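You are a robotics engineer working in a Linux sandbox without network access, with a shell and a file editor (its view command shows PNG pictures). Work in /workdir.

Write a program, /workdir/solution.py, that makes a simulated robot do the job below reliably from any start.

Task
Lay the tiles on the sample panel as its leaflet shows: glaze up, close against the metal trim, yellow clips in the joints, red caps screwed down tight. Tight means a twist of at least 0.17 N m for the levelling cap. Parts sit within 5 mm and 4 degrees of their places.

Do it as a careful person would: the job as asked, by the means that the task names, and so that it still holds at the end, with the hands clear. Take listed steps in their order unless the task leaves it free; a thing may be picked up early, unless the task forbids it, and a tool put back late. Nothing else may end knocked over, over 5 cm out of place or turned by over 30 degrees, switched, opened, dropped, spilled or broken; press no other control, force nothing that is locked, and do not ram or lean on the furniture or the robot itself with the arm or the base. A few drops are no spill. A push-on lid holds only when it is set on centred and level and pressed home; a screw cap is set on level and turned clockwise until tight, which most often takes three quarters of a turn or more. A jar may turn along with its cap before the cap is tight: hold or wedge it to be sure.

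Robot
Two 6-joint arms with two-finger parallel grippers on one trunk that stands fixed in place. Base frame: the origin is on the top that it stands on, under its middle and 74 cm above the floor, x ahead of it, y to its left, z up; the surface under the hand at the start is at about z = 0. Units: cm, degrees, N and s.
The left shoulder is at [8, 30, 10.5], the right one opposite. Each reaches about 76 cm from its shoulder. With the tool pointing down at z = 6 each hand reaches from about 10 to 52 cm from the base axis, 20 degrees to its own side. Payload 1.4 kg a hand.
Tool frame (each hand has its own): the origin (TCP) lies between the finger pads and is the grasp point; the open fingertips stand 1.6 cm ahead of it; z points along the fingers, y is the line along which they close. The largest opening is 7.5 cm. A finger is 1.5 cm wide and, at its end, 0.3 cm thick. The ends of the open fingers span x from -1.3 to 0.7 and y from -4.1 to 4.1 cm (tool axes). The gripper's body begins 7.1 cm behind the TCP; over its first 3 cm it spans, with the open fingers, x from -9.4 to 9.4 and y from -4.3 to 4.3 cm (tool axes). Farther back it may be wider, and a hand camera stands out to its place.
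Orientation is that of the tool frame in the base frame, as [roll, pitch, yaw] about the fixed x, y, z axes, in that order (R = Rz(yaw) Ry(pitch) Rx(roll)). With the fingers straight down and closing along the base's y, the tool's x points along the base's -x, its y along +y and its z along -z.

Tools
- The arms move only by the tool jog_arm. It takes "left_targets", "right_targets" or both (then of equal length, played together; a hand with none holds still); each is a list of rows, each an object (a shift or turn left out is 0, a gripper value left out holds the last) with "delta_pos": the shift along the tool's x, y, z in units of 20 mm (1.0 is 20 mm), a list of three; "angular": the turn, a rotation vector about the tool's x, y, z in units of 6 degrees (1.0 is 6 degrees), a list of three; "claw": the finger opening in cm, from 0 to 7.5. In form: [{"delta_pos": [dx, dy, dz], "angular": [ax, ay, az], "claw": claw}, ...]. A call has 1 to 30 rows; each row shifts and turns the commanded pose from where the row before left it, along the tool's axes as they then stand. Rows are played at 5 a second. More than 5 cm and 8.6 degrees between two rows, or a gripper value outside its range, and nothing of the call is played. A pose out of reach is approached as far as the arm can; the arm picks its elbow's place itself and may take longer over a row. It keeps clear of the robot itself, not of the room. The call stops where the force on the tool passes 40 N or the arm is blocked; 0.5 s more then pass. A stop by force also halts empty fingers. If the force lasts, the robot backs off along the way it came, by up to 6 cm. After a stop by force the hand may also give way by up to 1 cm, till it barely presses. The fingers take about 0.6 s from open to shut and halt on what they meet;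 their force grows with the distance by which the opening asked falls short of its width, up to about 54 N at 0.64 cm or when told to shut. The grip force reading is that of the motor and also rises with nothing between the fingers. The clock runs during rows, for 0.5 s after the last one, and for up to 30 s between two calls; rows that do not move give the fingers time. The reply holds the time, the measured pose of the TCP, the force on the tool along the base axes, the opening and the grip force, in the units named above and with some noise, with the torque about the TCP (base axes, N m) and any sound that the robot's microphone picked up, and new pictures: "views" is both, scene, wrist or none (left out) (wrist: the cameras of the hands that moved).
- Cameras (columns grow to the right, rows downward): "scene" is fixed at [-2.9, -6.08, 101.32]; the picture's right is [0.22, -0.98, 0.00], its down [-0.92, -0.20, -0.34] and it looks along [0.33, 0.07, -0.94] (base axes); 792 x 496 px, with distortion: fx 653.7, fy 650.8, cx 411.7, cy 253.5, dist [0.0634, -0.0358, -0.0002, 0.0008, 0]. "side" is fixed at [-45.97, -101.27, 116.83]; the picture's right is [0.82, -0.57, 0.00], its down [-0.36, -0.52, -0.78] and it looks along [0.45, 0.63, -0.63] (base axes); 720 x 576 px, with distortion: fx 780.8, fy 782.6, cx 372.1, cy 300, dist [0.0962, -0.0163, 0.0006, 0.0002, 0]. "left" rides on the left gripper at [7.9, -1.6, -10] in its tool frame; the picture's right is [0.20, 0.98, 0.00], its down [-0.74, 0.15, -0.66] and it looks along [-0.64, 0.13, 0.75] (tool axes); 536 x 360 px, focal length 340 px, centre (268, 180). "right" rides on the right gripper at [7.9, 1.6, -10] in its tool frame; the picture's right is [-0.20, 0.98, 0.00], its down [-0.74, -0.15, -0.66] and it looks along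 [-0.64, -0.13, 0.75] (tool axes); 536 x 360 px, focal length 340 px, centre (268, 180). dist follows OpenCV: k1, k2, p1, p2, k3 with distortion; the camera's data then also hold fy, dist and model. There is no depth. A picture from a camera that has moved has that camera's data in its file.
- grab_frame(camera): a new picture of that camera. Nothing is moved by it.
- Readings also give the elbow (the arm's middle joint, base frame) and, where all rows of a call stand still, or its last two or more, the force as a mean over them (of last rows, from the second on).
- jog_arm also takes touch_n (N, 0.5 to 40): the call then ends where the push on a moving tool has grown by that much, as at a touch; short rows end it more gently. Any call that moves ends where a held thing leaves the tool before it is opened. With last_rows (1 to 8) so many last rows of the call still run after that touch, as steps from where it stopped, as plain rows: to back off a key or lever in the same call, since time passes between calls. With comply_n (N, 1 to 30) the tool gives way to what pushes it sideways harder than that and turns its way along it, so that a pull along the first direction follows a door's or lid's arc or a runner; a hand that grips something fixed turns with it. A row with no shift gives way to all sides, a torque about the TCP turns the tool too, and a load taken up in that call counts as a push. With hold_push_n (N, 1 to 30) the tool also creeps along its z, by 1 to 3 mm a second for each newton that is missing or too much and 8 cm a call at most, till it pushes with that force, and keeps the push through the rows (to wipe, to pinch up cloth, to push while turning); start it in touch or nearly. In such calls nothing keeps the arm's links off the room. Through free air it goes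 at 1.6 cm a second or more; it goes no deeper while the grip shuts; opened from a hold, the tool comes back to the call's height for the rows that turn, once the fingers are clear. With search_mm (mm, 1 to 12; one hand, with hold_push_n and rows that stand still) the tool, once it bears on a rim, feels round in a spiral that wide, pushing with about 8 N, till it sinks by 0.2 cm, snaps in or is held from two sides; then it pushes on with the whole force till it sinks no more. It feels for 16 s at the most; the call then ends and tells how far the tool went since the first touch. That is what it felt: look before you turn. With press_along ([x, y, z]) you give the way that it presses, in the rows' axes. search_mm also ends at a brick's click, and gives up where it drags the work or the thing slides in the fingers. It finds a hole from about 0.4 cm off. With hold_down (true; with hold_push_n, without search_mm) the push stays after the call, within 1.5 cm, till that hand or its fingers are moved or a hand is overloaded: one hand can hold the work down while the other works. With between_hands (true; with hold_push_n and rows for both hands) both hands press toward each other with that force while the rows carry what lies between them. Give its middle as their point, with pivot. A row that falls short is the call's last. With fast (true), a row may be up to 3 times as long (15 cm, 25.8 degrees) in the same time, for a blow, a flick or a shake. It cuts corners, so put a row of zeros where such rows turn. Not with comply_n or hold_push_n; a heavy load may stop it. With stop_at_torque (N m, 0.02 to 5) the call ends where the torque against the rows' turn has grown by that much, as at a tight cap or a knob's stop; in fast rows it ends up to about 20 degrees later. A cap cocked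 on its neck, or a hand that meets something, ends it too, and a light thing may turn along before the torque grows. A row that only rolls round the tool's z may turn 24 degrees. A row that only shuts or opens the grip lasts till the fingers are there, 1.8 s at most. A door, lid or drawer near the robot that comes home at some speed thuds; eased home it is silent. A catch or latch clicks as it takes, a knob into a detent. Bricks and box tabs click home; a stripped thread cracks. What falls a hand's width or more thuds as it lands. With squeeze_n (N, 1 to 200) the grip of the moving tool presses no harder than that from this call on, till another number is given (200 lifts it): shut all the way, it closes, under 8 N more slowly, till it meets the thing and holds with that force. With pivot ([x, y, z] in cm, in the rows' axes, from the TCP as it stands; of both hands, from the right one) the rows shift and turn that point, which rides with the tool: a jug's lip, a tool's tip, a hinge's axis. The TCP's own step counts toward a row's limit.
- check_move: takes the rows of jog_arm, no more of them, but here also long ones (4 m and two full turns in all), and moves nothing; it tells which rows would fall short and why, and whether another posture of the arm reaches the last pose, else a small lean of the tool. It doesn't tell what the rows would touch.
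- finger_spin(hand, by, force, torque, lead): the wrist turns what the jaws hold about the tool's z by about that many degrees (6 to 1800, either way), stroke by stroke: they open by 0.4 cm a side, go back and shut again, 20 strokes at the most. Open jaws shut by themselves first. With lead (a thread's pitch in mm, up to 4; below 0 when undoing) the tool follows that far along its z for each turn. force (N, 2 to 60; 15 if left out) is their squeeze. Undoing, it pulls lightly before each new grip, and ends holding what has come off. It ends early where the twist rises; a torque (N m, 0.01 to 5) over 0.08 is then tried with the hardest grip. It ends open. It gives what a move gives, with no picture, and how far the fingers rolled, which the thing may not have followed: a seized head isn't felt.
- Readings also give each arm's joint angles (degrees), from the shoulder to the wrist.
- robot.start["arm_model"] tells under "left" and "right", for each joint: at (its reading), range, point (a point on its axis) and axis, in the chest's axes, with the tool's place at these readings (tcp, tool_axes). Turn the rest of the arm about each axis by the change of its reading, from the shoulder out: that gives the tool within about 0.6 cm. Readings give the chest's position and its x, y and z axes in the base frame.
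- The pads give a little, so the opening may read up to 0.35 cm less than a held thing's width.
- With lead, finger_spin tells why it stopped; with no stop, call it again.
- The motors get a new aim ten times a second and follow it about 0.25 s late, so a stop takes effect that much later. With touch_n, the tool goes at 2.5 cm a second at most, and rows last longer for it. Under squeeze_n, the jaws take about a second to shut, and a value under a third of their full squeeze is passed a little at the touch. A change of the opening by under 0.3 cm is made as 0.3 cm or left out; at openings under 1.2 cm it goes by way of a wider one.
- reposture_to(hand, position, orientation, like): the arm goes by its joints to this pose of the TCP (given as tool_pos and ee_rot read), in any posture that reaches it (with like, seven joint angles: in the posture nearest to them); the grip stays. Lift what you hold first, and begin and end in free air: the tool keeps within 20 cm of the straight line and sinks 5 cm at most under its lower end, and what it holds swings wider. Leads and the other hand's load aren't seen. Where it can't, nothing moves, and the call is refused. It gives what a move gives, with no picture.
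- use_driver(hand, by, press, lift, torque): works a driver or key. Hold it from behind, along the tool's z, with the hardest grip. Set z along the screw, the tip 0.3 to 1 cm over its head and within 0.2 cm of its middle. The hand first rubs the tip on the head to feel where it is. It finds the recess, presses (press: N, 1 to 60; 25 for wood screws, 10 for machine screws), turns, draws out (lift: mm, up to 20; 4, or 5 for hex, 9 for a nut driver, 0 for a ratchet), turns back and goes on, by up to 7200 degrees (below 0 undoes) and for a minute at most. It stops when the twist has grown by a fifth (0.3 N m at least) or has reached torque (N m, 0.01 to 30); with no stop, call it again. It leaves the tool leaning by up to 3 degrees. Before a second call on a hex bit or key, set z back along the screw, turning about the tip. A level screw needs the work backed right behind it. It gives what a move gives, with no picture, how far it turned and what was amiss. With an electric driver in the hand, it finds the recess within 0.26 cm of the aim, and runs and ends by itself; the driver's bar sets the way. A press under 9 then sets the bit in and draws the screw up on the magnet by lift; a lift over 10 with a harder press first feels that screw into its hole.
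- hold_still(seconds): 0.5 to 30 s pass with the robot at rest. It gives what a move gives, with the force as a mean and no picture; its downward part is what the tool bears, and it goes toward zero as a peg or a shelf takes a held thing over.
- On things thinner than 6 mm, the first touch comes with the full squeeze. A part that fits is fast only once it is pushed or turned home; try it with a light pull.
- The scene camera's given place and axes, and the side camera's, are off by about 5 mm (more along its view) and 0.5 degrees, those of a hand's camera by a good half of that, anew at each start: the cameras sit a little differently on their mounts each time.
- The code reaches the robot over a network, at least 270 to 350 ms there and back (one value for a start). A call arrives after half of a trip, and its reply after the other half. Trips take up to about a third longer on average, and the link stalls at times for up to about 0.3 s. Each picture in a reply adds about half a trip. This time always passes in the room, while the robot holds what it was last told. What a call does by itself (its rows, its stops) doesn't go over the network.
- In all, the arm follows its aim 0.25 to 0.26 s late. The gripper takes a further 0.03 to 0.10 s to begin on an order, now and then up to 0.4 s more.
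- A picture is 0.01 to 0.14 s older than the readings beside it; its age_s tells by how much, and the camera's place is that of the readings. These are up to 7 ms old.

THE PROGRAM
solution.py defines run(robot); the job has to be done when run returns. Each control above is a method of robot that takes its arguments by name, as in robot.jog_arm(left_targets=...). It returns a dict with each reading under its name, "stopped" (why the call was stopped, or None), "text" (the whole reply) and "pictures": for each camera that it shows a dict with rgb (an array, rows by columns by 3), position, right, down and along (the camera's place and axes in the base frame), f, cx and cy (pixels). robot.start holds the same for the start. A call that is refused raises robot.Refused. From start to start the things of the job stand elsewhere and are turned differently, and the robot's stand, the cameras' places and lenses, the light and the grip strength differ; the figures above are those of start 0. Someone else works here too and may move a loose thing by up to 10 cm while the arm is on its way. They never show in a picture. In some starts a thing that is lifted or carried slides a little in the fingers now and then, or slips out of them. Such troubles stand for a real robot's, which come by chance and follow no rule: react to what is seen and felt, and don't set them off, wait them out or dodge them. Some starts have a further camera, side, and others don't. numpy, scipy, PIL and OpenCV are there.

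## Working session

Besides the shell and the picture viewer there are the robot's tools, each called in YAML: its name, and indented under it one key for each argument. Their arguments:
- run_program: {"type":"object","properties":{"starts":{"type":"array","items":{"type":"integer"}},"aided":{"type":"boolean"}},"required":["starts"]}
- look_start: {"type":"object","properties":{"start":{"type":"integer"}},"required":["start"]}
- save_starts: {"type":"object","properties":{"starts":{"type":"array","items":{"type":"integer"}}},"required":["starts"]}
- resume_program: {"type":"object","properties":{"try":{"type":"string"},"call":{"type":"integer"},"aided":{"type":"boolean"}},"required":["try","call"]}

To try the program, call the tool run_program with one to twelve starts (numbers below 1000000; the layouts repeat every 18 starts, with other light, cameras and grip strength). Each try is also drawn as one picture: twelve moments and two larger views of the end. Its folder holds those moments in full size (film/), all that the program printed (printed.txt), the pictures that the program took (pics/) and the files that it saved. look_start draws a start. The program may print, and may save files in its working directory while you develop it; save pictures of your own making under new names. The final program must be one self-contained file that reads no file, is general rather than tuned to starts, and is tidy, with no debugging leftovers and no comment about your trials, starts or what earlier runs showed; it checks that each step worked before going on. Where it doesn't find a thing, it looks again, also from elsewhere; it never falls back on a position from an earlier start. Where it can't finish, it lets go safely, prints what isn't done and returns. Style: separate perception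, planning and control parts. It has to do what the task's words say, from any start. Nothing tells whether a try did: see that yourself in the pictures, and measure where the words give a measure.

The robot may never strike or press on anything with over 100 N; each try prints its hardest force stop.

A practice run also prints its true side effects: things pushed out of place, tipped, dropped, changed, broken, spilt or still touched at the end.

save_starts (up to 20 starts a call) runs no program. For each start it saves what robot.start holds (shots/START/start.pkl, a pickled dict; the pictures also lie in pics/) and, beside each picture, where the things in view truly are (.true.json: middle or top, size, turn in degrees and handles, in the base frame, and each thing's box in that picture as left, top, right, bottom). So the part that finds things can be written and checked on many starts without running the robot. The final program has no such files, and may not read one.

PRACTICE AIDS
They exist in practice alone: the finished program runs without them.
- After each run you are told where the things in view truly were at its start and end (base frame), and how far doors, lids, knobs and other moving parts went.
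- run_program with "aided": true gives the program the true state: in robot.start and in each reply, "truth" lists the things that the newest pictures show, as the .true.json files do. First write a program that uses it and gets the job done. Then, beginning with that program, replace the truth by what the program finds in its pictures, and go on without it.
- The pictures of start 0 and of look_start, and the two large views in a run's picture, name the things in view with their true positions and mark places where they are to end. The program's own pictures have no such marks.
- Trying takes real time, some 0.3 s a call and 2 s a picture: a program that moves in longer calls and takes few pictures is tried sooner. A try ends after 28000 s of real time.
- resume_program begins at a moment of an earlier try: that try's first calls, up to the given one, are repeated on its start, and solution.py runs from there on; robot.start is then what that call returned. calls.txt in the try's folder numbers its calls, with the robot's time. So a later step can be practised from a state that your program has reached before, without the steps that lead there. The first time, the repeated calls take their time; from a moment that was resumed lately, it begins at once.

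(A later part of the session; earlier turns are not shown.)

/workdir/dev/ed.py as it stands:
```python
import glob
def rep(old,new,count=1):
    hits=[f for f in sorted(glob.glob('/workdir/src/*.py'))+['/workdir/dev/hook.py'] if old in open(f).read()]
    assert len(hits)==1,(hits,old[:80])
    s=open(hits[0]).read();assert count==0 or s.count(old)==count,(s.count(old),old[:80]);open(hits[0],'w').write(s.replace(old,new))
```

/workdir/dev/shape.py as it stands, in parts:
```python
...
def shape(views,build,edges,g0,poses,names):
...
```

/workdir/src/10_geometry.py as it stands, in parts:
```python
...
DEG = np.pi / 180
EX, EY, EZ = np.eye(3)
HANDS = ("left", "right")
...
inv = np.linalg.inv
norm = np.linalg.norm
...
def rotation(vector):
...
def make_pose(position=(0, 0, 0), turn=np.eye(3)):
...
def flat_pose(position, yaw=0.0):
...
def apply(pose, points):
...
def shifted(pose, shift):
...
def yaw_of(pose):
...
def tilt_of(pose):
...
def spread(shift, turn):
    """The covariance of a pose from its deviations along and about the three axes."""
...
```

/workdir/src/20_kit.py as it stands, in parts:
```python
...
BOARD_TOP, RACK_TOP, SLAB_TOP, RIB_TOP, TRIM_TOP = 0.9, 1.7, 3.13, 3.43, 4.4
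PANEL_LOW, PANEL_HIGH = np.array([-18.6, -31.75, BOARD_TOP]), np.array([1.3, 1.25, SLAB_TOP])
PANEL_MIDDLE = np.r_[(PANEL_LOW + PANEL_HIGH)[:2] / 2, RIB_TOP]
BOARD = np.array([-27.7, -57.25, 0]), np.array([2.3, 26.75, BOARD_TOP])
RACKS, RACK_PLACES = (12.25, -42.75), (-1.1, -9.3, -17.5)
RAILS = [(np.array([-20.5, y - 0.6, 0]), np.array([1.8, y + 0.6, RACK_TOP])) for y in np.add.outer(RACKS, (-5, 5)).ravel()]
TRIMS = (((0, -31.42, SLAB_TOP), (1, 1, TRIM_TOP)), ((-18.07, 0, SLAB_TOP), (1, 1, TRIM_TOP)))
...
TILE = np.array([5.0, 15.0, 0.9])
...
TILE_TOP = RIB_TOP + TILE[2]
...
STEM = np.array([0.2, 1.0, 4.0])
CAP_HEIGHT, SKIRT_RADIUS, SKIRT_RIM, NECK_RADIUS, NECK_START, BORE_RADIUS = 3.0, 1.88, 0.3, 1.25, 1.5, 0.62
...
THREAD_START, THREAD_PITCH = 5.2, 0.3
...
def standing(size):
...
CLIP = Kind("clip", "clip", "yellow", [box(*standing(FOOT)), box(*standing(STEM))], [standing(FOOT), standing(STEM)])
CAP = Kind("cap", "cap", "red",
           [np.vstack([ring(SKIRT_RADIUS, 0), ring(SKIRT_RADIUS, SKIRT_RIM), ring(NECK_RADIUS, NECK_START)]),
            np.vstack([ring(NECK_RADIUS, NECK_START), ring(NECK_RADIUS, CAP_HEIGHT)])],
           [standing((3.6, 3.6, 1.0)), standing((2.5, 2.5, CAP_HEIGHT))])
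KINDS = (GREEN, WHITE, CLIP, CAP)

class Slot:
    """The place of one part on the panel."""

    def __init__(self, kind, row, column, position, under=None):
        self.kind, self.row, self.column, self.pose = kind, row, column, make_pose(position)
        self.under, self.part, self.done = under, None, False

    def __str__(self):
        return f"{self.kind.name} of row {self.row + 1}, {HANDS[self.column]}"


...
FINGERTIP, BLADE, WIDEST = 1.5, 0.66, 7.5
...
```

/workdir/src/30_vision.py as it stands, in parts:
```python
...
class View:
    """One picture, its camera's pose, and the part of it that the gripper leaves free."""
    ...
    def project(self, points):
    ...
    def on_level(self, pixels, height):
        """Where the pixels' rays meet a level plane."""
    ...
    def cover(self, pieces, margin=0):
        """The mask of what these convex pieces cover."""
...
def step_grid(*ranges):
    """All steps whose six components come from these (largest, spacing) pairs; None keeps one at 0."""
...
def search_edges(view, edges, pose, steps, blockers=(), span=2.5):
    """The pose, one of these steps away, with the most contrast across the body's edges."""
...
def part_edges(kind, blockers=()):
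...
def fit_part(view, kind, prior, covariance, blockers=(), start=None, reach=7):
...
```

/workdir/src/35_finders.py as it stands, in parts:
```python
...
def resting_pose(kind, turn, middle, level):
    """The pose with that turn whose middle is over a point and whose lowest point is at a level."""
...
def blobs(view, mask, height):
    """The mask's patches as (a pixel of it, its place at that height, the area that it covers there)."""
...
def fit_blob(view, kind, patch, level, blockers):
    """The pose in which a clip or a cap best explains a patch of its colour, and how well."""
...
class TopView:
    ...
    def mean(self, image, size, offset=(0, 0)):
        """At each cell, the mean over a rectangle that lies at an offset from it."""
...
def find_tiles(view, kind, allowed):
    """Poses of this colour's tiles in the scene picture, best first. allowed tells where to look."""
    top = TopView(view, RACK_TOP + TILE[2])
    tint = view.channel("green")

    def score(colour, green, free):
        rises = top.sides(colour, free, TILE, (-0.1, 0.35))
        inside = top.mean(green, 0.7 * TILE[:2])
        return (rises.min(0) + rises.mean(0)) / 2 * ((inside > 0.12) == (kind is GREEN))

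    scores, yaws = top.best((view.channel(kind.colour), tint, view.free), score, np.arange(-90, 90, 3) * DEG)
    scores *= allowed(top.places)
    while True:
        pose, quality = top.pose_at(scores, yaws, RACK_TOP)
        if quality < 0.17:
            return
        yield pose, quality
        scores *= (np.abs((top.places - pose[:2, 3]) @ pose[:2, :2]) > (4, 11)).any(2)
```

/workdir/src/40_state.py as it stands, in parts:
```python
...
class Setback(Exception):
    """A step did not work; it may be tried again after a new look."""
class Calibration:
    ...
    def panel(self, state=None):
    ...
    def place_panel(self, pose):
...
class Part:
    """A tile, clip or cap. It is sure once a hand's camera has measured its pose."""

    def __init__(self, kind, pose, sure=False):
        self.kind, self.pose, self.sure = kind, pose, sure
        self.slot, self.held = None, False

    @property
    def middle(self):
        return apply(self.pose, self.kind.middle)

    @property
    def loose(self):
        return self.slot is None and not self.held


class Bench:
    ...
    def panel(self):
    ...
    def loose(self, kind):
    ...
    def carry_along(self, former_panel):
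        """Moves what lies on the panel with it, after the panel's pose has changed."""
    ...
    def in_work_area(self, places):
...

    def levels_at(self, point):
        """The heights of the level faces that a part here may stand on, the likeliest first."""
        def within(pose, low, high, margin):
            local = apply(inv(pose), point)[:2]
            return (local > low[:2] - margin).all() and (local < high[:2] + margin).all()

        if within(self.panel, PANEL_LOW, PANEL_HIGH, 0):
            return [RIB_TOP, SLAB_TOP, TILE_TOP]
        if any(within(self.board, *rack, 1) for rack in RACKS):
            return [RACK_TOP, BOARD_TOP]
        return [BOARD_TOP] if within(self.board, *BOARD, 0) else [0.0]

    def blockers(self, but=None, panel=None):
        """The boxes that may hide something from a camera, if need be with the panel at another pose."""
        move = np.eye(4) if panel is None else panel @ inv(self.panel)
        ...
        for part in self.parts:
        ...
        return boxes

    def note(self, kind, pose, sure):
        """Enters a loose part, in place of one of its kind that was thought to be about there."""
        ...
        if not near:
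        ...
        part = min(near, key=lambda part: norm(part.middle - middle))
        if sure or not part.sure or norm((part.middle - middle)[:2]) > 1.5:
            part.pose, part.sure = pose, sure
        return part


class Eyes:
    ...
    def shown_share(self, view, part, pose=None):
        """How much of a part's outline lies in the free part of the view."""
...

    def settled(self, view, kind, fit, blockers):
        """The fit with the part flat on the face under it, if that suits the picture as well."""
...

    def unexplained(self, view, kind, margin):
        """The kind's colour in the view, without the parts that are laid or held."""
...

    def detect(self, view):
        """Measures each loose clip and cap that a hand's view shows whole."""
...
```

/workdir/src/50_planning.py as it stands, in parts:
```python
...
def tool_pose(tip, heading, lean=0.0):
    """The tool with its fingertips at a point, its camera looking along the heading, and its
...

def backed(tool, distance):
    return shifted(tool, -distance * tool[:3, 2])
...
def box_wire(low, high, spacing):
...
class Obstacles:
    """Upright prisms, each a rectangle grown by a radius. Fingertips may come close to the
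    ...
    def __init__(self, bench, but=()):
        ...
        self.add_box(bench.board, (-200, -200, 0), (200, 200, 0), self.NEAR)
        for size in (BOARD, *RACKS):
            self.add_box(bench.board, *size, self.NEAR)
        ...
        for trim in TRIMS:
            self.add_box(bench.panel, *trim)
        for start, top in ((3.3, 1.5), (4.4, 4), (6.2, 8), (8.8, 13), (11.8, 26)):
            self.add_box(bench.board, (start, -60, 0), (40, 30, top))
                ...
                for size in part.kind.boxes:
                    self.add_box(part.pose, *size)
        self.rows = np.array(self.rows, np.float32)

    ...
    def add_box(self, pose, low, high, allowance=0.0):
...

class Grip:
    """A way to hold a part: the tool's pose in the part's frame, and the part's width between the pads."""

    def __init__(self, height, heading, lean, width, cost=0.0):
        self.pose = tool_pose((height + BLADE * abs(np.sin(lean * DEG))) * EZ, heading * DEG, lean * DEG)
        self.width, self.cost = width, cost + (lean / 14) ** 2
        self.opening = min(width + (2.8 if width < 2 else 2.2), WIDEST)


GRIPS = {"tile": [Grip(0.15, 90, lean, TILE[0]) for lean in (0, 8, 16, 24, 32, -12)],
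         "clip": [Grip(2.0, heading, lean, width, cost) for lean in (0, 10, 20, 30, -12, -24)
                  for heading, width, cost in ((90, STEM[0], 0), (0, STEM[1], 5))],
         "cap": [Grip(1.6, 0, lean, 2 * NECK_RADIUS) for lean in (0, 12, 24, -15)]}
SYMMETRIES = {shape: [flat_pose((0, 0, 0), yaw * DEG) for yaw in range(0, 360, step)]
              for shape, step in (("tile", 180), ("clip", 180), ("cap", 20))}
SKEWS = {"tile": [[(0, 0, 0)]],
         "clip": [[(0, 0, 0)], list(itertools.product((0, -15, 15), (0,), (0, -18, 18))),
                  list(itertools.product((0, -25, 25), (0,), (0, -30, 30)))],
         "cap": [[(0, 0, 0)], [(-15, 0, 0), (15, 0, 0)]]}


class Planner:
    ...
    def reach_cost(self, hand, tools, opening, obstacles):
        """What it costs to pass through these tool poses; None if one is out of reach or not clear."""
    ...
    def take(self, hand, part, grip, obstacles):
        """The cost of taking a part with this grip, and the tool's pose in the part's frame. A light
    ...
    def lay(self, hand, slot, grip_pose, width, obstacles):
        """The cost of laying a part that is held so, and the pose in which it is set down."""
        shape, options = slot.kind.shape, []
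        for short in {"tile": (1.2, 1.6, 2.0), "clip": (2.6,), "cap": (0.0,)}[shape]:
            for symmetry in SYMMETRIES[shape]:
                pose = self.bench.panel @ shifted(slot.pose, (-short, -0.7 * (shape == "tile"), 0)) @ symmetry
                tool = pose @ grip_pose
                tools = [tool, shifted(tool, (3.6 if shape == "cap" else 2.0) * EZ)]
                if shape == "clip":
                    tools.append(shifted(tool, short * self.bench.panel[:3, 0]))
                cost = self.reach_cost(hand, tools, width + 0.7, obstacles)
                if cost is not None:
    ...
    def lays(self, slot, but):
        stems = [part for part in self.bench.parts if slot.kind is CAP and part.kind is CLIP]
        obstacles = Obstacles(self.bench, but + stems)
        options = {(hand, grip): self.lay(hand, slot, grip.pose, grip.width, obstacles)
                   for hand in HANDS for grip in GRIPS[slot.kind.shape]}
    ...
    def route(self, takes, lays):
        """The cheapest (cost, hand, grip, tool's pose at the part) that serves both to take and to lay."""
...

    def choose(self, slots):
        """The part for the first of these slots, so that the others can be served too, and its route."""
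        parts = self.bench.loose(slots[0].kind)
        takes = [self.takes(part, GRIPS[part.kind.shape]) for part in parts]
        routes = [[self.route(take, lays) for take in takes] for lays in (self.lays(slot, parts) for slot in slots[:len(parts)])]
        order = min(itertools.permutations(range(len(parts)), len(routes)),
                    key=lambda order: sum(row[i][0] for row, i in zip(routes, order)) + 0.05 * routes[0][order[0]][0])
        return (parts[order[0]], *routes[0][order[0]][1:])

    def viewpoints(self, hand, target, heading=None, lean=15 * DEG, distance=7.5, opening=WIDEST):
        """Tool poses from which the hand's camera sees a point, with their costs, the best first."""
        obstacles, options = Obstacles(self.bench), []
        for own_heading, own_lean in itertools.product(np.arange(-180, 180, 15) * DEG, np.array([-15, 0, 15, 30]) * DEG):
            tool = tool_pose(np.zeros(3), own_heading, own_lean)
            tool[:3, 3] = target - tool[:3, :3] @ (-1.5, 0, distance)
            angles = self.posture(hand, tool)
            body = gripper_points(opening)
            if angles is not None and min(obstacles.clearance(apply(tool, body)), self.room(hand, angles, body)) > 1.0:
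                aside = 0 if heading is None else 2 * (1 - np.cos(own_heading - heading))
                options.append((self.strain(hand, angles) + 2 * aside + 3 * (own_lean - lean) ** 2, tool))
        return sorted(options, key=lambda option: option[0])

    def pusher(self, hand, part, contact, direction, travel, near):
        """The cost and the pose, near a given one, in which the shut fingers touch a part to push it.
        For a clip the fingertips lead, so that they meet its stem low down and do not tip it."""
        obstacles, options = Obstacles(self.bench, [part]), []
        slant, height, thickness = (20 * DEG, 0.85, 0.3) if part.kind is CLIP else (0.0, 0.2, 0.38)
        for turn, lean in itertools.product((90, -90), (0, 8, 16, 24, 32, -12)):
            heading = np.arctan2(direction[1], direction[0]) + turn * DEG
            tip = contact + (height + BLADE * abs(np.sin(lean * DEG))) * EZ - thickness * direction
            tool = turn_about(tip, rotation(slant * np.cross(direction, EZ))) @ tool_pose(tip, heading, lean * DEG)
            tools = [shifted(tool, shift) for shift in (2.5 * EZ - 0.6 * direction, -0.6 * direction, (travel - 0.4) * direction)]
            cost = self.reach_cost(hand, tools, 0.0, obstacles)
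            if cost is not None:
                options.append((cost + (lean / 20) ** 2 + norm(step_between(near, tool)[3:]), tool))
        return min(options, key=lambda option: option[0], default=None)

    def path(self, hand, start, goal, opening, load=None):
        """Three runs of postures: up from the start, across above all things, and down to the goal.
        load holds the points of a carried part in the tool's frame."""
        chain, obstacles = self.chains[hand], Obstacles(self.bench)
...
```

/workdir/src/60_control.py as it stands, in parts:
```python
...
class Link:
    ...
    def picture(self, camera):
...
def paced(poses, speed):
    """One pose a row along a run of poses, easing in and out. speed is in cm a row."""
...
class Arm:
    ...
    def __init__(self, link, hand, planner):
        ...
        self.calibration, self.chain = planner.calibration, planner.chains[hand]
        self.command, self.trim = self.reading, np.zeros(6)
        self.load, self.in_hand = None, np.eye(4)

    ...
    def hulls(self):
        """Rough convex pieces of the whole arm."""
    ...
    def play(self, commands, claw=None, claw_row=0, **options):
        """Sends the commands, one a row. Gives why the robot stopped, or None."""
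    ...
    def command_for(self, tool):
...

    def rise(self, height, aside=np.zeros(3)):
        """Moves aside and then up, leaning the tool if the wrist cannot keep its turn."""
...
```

View /workdir/dev/m.png

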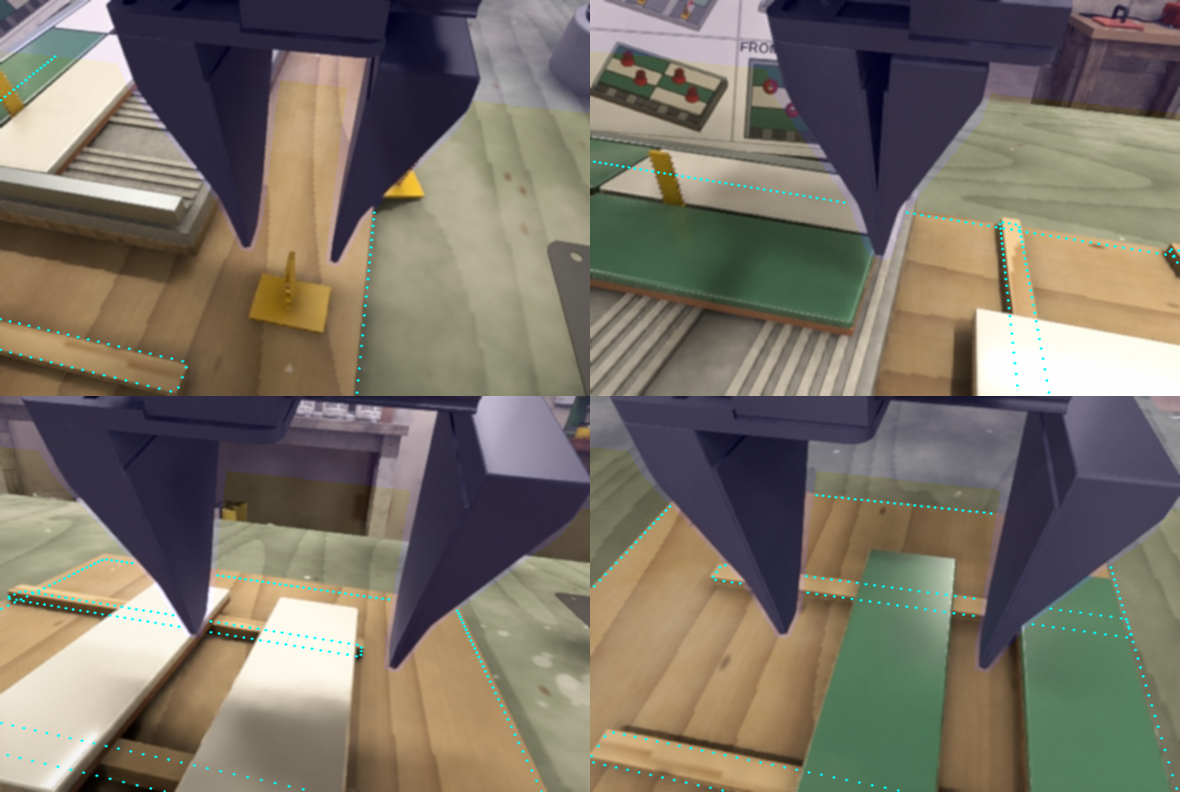

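```bash
cd /workdir; python - <<'E'
import sys; sys.path.insert(0,'/workdir/dev')
from ed import rep
s=open('src/40_state.py').read()
a=s.index('    def levels_at(self, point):');b=s.index('    def blockers(self, but=None, panel=None):')
s=s[:a]+'''    def on_panel(self, point, margin=0.0):
        local = apply(inv(self.panel), point)[:2]
        return bool((local > PANEL_LOW[:2] - margin).all() and (local < PANEL_HIGH[:2] + margin).all())

    def faces(self, but=None):
        """The boxes on whose top a part may lie."""
        boxes = [(self.board, *size) for size in (BOARD, *RAILS)]
        boxes += [(self.panel, *size) for size in (*TRIMS, (PANEL_LOW, np.r_[PANEL_HIGH[:2], RIB_TOP]))]
        return boxes + [(part.pose, *standing(TILE)) for part in self.parts
                        if part.kind.shape == "tile" and part is not but and part.sure and not part.held]

    def heights(self, places, but=None):
        """The height of the topmost face at each place."""
        places = np.asarray(places, np.float32)[..., :2]
        heights = np.zeros(places.shape[:-1], np.float32)
        for pose, low, high in self.faces(but):
            local = (places - pose[:2, 3]) @ pose[:2, :2]
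            inside = ((local > low[:2]) & (local < high[:2])).all(-1)
            heights = np.maximum(heights, inside * (pose[2, 3] + high[2] + local @ pose[2, :2]))
        return heights

    def levels_near(self, pose, kind, but=None):
        """The heights of the faces that a part at about this pose may stand on."""
        levels = np.unique(self.heights(apply(pose, footprint(kind)), but).round(2))
        return [*levels, *[SLAB_TOP] * (kind is CLIP and self.on_panel(pose[:3, 3]))]

    def resting_steps(self, tile, steps):
        """Completes level steps from a tile's flat pose with the rise and tilt at which it would rest."""
        pose, points = flat_pose(tile.pose[:3, 3], yaw_of(tile.pose)), footprint(tile.kind)
        arms = (points @ pose[:3, :3].T)[None]
        turns = steps[:, 5, None, None]
        heights = self.heights(pose[:3, 3] + steps[:, None, :3] + np.cos(turns) * arms + np.sin(turns) * np.cross(EZ, arms), tile)
        slopes = np.array(list(itertools.product((0, -5, 5, -10, 10, -16, 16, -24, 24, -32, 32),
                                                 (0, -3, 3, -6, 6, -9, 9, -12, 12, -16, 16, -20, 20)))) * DEG
        middles = np.array([(heights - (points[:, :2] @ np.sin(slope)).astype(np.float32)).max(1) for slope in slopes])
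        best = (middles + 0.3 * norm(slopes, axis=1)[:, None]).argmin(0)
        tilts = np.c_[slopes[best, 1], -slopes[best, 0], 0 * best] @ pose[:3, :3].T
        rises = middles[best, np.arange(len(steps))] - pose[2, 3]
        return pose, steps + np.c_[np.outer(rises, EZ), tilts]

'''+s[b:]
a=s.index('    def settled(self, view, kind, fit, blockers):');b=s.index('    def unexplained(self')
s=s[:a]+'''    def settled(self, view, part, fit):
        """The fit with the part flat on the face under it, if that suits the picture as well."""
        level = min(self.bench.levels_near(fit.pose, part.kind, part), key=lambda level: abs(level - fit.pose[2, 3]))
        if tilt_of(fit.pose) > (3 if part.kind.shape == "tile" else 9) * DEG or abs(level - fit.pose[2, 3]) > 0.7:
            return fit
        flat = flat_pose(view.on_level(view.project(fit.pose[:3, 3]), level), yaw_of(fit.pose))
        doubt = spread((0.5, 0.5, 0.03 if view.shows_panel else 0.1), np.array([0.3, 0.3, 5]) * DEG)
        other = fit_part(view, part.kind, flat, doubt, self.bench.blockers(part), reach=4)
        return other if other.agreed >= 0.85 * fit.agreed else fit

    def measure(self, view, part):
        """Measures a loose part that is about where it is thought to be."""
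        blockers, within = self.bench.blockers(part), 0.75 if part.sure else 2.0
        turn = None if part.kind is CAP else (6 * DEG, 1.5 * DEG) if part.sure else (10 * DEG, 2 * DEG)
        start, steps = part.pose, step_grid(*[(within, 0.15 if part.sure else 0.2)] * 2, None, None, None, turn)
        if part.kind.shape == "tile" and not part.sure:
            start, steps = self.bench.resting_steps(part, steps)
        start = search_edges(view, part_edges(part.kind, blockers), start, steps, blockers)
        fit = fit_part(view, part.kind, start, spread((0.5, 0.5, 0.3), np.array([3, 3, 5]) * DEG), blockers)
        fit = self.settled(view, part, fit)
        view.part_fit = fit  #dev
        if fit.share < 0.6 or fit.agreed < 25:
            return False
        part.pose, part.sure = fit.pose, True
        return True

    def locate(self, view, part, within):
        """Measures a part that stands level on the panel, up to so far along the panel's axes from
        where it is thought to be. Gives the deviations that remain along these axes."""
        blockers, axes = self.bench.blockers(part), np.kron(np.eye(2), self.bench.panel[:3, :3])
        turn = None if part.kind is CAP else (6 * DEG, 1.5 * DEG)
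        steps = step_grid(*[(distance, 0.12) for distance in within], None, None, turn) @ axes.T
        doubt = axes @ spread(0.02 + 0.7 * np.array(within), np.array([0.1, 0.1, 5]) * DEG) @ axes.T
        starts = part.pose, search_edges(view, part_edges(part.kind, blockers), part.pose, steps, blockers)
        fit = max((fit_part(view, part.kind, start, doubt, blockers, reach=5) for start in starts), key=lambda fit: fit.merit)
        view.part_fit = fit  #dev
        if fit.share < 0.55 or fit.agreed < 12:
            return np.full(3, np.inf)
        part.pose = flat_pose(np.r_[fit.pose[:2, 3], (fit if within[2] else part).pose[2, 3]], yaw_of(fit.pose))
        return np.sqrt(np.diag(axes.T @ fit.covariance @ axes)[:3])

'''+s[b:]
a=s.index('    def detect(self, view):')
s=s[:a]+'''    def grounded(self, view, place):
        """Follows the ray through a place to 1.3 cm over the face under it. Gives that face's point."""
        pixel = view.project(place)
        for level in (TILE_TOP, RIB_TOP, RACK_TOP, BOARD_TOP, 0.0):
            place = view.on_level(pixel, level + 1.3)
            if self.bench.heights(place) > level - 0.3:
                break
        return place - 1.3 * EZ

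    def detect(self, view):
        """Measures each loose clip and cap that a hand's view shows whole."""
        for kind in (CLIP, CAP):
            for patch, place, area in blobs(view, self.unexplained(view, kind, 6), 2.0):
                if not (1.5 < area < 40 and norm(place - view.pose[:3, 3]) < 27 and self.bench.in_work_area(place)):
                    continue
                place = self.grounded(view, place)
                near = min(self.bench.loose(kind), key=lambda part: norm(part.middle - place), default=None)
                near = near if near is not None and norm((near.middle - place)[:2]) < 3 else Part(kind, np.eye(4))
                fit, quality = fit_blob(view, kind, patch, place[2], self.bench.blockers(near))
                if quality > 0.78 and self.shown_share(view, near, fit.pose) > 0.8:
                    self.bench.note(kind, self.settled(view, near, fit).pose, True)

    def scene(self, picture, arms):
        view = View(picture)
        for arm in arms:
            view.free[view.cover(arm.hulls())] = 0
        return view

    def find_panel(self, view, anew):
        """Takes the panel's pose from the scene picture, anew or if it is clearly no longer where it was."""
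        pose, quality = find_panel(view)
        former = self.bench.panel
        if anew and quality < 0.2:
            raise Setback("the panel is not seen")
        if anew or quality > 0.3 and norm(apply(pose, PANEL_MIDDLE) - apply(former, PANEL_MIDDLE)) > 2.5:
            self.calibration.place_panel(pose)
            self.bench.carry_along(former)

    def find_loose_parts(self, view):
        """Makes the list of loose parts agree with the scene picture."""
        bench, found = self.bench, []
        for kind in KINDS:
            missing = (3 if kind.shape == "tile" else 4) - sum(p.kind is kind and not p.loose for p in bench.parts)
            poses = self.loose_tiles(view, kind) if kind.shape == "tile" else self.loose_patches(view, kind)
            found += [bench.note(kind, pose, False) for pose in itertools.islice(poses, missing + (kind.shape != "tile"))]
        bench.parts = [part for part in bench.parts if part in found or not part.loose]

    def loose_tiles(self, view, kind):
        def allowed(places):
            inside = self.bench.in_work_area(places)
            for part in self.bench.parts:
                if part.kind is kind and part.slot is not None:
                    inside &= (np.abs((places - part.pose[:2, 3]) @ part.pose[:2, :2]) > (2.2, 5)).any(2)
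            return inside

        for pose in find_tiles(view, kind, allowed):
            known = min(self.bench.loose(kind), key=lambda part: norm(part.middle - pose[:3, 3]), default=None)
            known = known if known is not None and norm((known.middle - pose[:3, 3])[:2]) < 2.2 else None
            level = np.percentile(self.bench.heights(apply(pose, footprint(kind)), known), 90)
            yield shifted(pose, view.on_level(view.project(pose[:3, 3] + TILE[2] * EZ), level + TILE[2]) - TILE[2] * EZ - pose[:3, 3])

    def loose_patches(self, view, kind):
        places = [self.grounded(view, place) for _, place, area in blobs(view, self.unexplained(view, kind, 4), 1.5)
                  if 2.2 < area < 30 and self.bench.in_work_area(place)]
        return map(make_pose, sorted(places, key=lambda place: norm(place - apply(self.bench.board, PANEL_MIDDLE - 12 * EX))))
'''
open('src/40_state.py','w').write(s)
rep("        yield pose, quality\n        scores *= (np.abs((top.places - pose[:2, 3]) @ pose[:2, :2]) > (4, 11)).any(2)","        yield pose\n        scores *= (np.abs((top.places - pose[:2, 3]) @ pose[:2, :2]) > (3.5, 9)).any(2)")
rep('''class Slot:
    """The place of one part''','''def footprint(kind):
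    """Points spread under a standing part."""
    reach = kind.corners.max(0)
    return np.array([(x, y, 0) for x in np.linspace(-reach[0], reach[0], 5)
                     for y in np.linspace(-reach[1], reach[1], 15 if kind.shape == "tile" else 5)])


class Slot:
    """The place of one part''')
rep('''        if sure or not part.sure or norm((part.middle - middle)[:2]) > 1.5:
''','''        turned = kind.shape == "tile" and abs(part.pose[:3, 0] @ pose[:3, 1]) > 0.12
        if sure or turned or not part.sure or norm((part.middle - middle)[:2]) > 1.5:
''')
# ---- planning
s=open('src/50_planning.py').read()
s=s.replace('for size in (BOARD, *RACKS):','for size in (BOARD, *RAILS):')
s=s.replace("            self.add_box(bench.panel, *trim)\n","            self.add_box(bench.panel, *trim, self.NEAR)\n")
s=s.replace("                    self.add_box(part.pose, *size)\n","                    self.add_box(part.pose, *size, self.NEAR * (part.kind.shape == \"tile\"))\n")
a=s.index('class Grip:');b=s.index('SYMMETRIES = ')
s=s[:a]+'''class Grip:
    """A way to hold a part: the tool's pose in the part's frame, and the part's width between the pads.
    A steep grip takes a part that lies on its side."""

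    def __init__(self, height, heading, lean, width, cost=0.0, offset=0.0):
        self.steep = abs(lean) > 45
        self.pose = tool_pose((0, offset, height + BLADE * abs(np.sin(lean * DEG)) * (not self.steep)), heading * DEG, lean * DEG)
        self.pose = backed(self.pose, -0.2 * self.steep * (1 + width))
        self.width, self.cost = width, cost + (lean / 14) ** 2
        self.opening = min(width + (2.8 if width < 2 else 2.2), WIDEST)


STEM_SIDES, STEEP = ((90, STEM[0], 0), (0, STEM[1], 5)), (60, 75, 88, -60, -75, -88)
GRIPS = {"tile": [Grip(0.15, 90, lean, TILE[0]) for lean in (0, 8, 16, 24, 32, -12)],
         "clip": [Grip(2.0, heading, lean, width, cost) for lean in (0, 10, 20, 30, -12, -24) for heading, width, cost in STEM_SIDES],
         "cap": [Grip(1.6, 0, lean, 2 * NECK_RADIUS) for lean in (0, 12, 24, -15)]}
SPARE_GRIPS = {"tile": [Grip(0.3, 90, lean, TILE[0], 9 + abs(offset), offset) for lean in (0, 20) for offset in (0, 2, -2, 3.5, -3.5)],
               "clip": [Grip(2.1, heading, lean, width, cost) for lean in STEEP for heading, width, cost in STEM_SIDES],
               "cap": [Grip(2.2, 0, lean, 2 * NECK_RADIUS) for lean in STEEP]}
'''+s[b:]
s=s.replace('''        shape, options = slot.kind.shape, []
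        for short in {"tile": (1.2, 1.6, 2.0), "clip": (2.6,), "cap": (0.0,)}[shape]:
            for symmetry in SYMMETRIES[shape]:
                pose = self.bench.panel @ shifted(slot.pose, (-short, -0.7 * (shape == "tile"), 0)) @ symmetry
                tool = pose @ grip_pose
                tools = [tool, shifted(tool, (3.6 if shape == "cap" else 2.0) * EZ)]
                if shape == "clip":
                    tools.append(shifted(tool, short * self.bench.panel[:3, 0]))
''','''        shape, options = slot.kind.shape, []
        for short in {"tile": (1.2, 1.6, 2.0), "clip": (2.6,), "cap": (0.0,)}[shape]:
            for symmetry in SYMMETRIES[shape]:
                pose = self.bench.panel @ shifted(slot.pose, (-short, -0.8 * (shape == "tile"), 0)) @ symmetry
                tool = pose @ grip_pose
                tools = [tool, shifted(tool, (3.7 if shape == "cap" else 2.0) * EZ)]
''')
s=s.replace('''        stems = [part for part in self.bench.parts if slot.kind is CAP and part.kind is CLIP]
        obstacles = Obstacles(self.bench, but + stems)
''','''        obstacles = Obstacles(self.bench, but + slot.beneath())
''')
a=s.index('    def choose(self, slots):');b=s.index('    def viewpoints(')
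s=s[:a]+'''    def choose(self, slots):
        """The part for the first of these slots, so that the others can be served too, and its route.
        A part that lies on the panel or on another tile goes first."""
        parts = self.bench.loose(slots[0].kind)
        takes = [self.takes(part, GRIPS[part.kind.shape]) for part in parts]
        routes = [[self.route(take, lays) for take in takes] for lays in (self.lays(slot, parts) for slot in slots[:len(parts)])]
        urgent = [self.bench.on_panel(part.middle, 2) or part.pose[2, 3] > RACK_TOP + 0.4 and part.kind.shape == "tile" for part in parts]
        order = min(itertools.permutations(range(len(parts)), len(routes)),
                    key=lambda order: (not urgent[order[0]], sum(row[i][0] for row, i in zip(routes, order)) + 0.05 * routes[0][order[0]][0]))
        return (parts[order[0]], *routes[0][order[0]][1:])

    def spots(self, part, helper):
        """Free, level places for a part, the handiest for that hand first."""
        bench, base = self.bench, self.chains[helper].base
        others = [apply(other.pose, footprint(other.kind)) for other in bench.parts if other is not part and not other.held]
        others = np.vstack(others + [apply(bench.panel, box_wire(PANEL_LOW, PANEL_HIGH, 1))])[:, :2]
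        under = footprint(part.kind) + 0.8 * np.sign(footprint(part.kind))
        spots = [bench.board @ make_pose((x, y, RACK_TOP)) for x in RACK_PLACES for y in RACKS if part.kind.shape == "tile"]
        for x, y in itertools.product(np.arange(-36.8, -22, 1.5), np.arange(-50, 20, 2.5)):
            pose = bench.board @ make_pose((x, y, 0))
            heights = bench.heights(apply(pose, under), part)
            if np.ptp(heights) < 0.05 and heights[0] < BOARD_TOP + 0.05:
                spots.append(shifted(pose, heights[0] * EZ))
        gaps = [norm(apply(pose, footprint(part.kind))[:, None, :2] - others, axis=2).min() for pose in spots]
        costs = [abs(norm((pose[:3, 3] - base)[:2]) - 30) + 3 * max(0.0, 4.5 - gap) + 0.15 * norm(pose[:3, 3] - part.middle)
                 for pose, gap in zip(spots, gaps)]
        return [spots[i] for i in np.argsort(costs) if gaps[i] > 2.2]

    def aside(self, hand, part, grip_pose, opening, helper):
        """A pose to put a part down in, from which the helper can take it again; None if there is none.
        A part in a steep grip may be let go at a slant from which it falls on its feet."""
        obstacles, kind = Obstacles(self.bench, [part]), part.kind
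        lean = np.arcsin(np.clip(grip_pose[2, 0], -1, 1))
        slants = [0.0] if abs(lean) < 40 * DEG else np.sign(lean) * np.array([15, 25, 38]) * DEG
        yaws = np.arange(0, 360, 180 if kind.shape == "tile" else 30) * DEG
        for spot in self.spots(part, helper)[:40]:
            options = []
            for yaw, slant in itertools.product(yaws, slants):
                upright = spot @ flat_pose((0, 0, 0), yaw)
                pose = resting_pose(kind, upright[:3, :3] @ rotation(slant * grip_pose[:3, 1]), spot[:3, 3], spot[2, 3])
                tool = pose @ grip_pose
                cost = self.reach_cost(hand, (tool, shifted(tool, 2 * EZ)), opening, obstacles)
                again = cost is not None and self.take(helper, Part(kind, upright), GRIPS[kind.shape][0], obstacles)
                if again:
                    options.append((cost + again[0] + 3 * abs(slant), pose))
            if options:
                return min(options, key=lambda option: option[0])[1]
        return None

    def helper(self, slot):
        """The hand that lays a part in the slot most easily."""
        lays = self.lays(slot, self.bench.loose(slot.kind))
        if not lays:
            raise Setback(f"no hand reaches the place of the {slot}")
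        return min(lays, key=lambda key: lays[key][0] + key[1].cost)[0]

    def detour(self, part, helper):
        """The hand, grip and tool's pose with which a part can be moved to a better place, or None."""
        takes = self.takes(part, GRIPS[part.kind.shape] + SPARE_GRIPS[part.kind.shape])
        for hand, grip in sorted(takes, key=lambda key: takes[key][0] + 0.2 * key[1].cost)[:6]:
            if self.aside(hand, part, grip.pose, grip.width + 1.2, helper) is not None:
                return hand, grip, takes[hand, grip][1]
        return None

    def strokes(self, slot, opening):
        """The hand and the lean with which a cap is best screwed down, and the headings of a stroke."""
        obstacles, options = Obstacles(self.bench, [slot.part] + slot.beneath()), []
        for hand, lean in itertools.product(HANDS, np.array([0, 10, 20, 30]) * DEG):
            run = []
            for heading in np.arange(200, -201, -10) * DEG:
                tools = [screwing(slot.part.pose[:3, 3], level, heading, lean) for level in (THREAD_START + 0.3, TILE_TOP)]
                run = run + [heading] if self.reach_cost(hand, tools, opening, obstacles) is not None else []
                if len(run) > 5:
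                    options.append((2 * lean - min(len(run), 19) * 10 * DEG + 0.01 * abs(np.mean(run[-19:])), hand, lean, run[-19:]))
        if not options:
            raise Setback(f"the {slot} cannot be reached for turning")
        return min(options, key=lambda option: option[0])[1:]

'''+s[b:]
s=s.replace('''def backed(tool, distance):''','''def screwing(place, level, heading, lean):
    """The tool at the neck of a cap whose underside is at this level."""
    return tool_pose(np.r_[place[:2], level + NECK_START + 0.1 + BLADE * np.sin(lean)], heading, lean)


def backed(tool, distance):''')
open('src/50_planning.py','w').write(s)
rep('''    def __str__(self):
        return f"{self.kind.name} of row''','''    def beneath(self):
        return [] if self.under is None else [self.under.part]

    def __str__(self):
        return f"{self.kind.name} of row''')
# ---- control
rep('''                self.command, self.trim = self.reading, np.zeros(6)
''','''                self.command = self.reading
''')
rep('''    @property
    def tool(self):
        return self.calibration.tool(self.hand, self.angles, self.reading)
''','''    @property
    def twist(self):
        """The torque on the tool about the vertical, against a clockwise turn."""
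        return float(self.link.readings[f"{self.hand}_torque"][2])

    @property
    def tool(self):
        return self.calibration.tool(self.hand, self.angles, self.reading)
''')
rep('''    def rise(self, height, aside=np.zeros(3)):''','''    def sweep(self, tools, claw=None, **options):
        """Moves through closely spaced poses without a halt. Gives why the robot stopped, or None."""
        return self.play(paced([self.command] + [self.command_for(tool) for tool in tools], 1.0), claw, **options)

    def rise(self, height, aside=np.zeros(3)):''')
E
grep -n "def command_for" -A6 src/60_control.py
```

```text
101:    def command_for(self, tool):
102-        angles = self.calibration.angles_for(self.hand, tool, self.angles)
103-        if angles is None or self.chain.slack(angles) < -2.5 * DEG:
104-            raise Setback(f"a pose is out of the {self.hand} arm's reach")
105-        return nudged(self.chain.forward(angles)[0], self.trim)
106-
107-    def straight(self, tools, speed):
```

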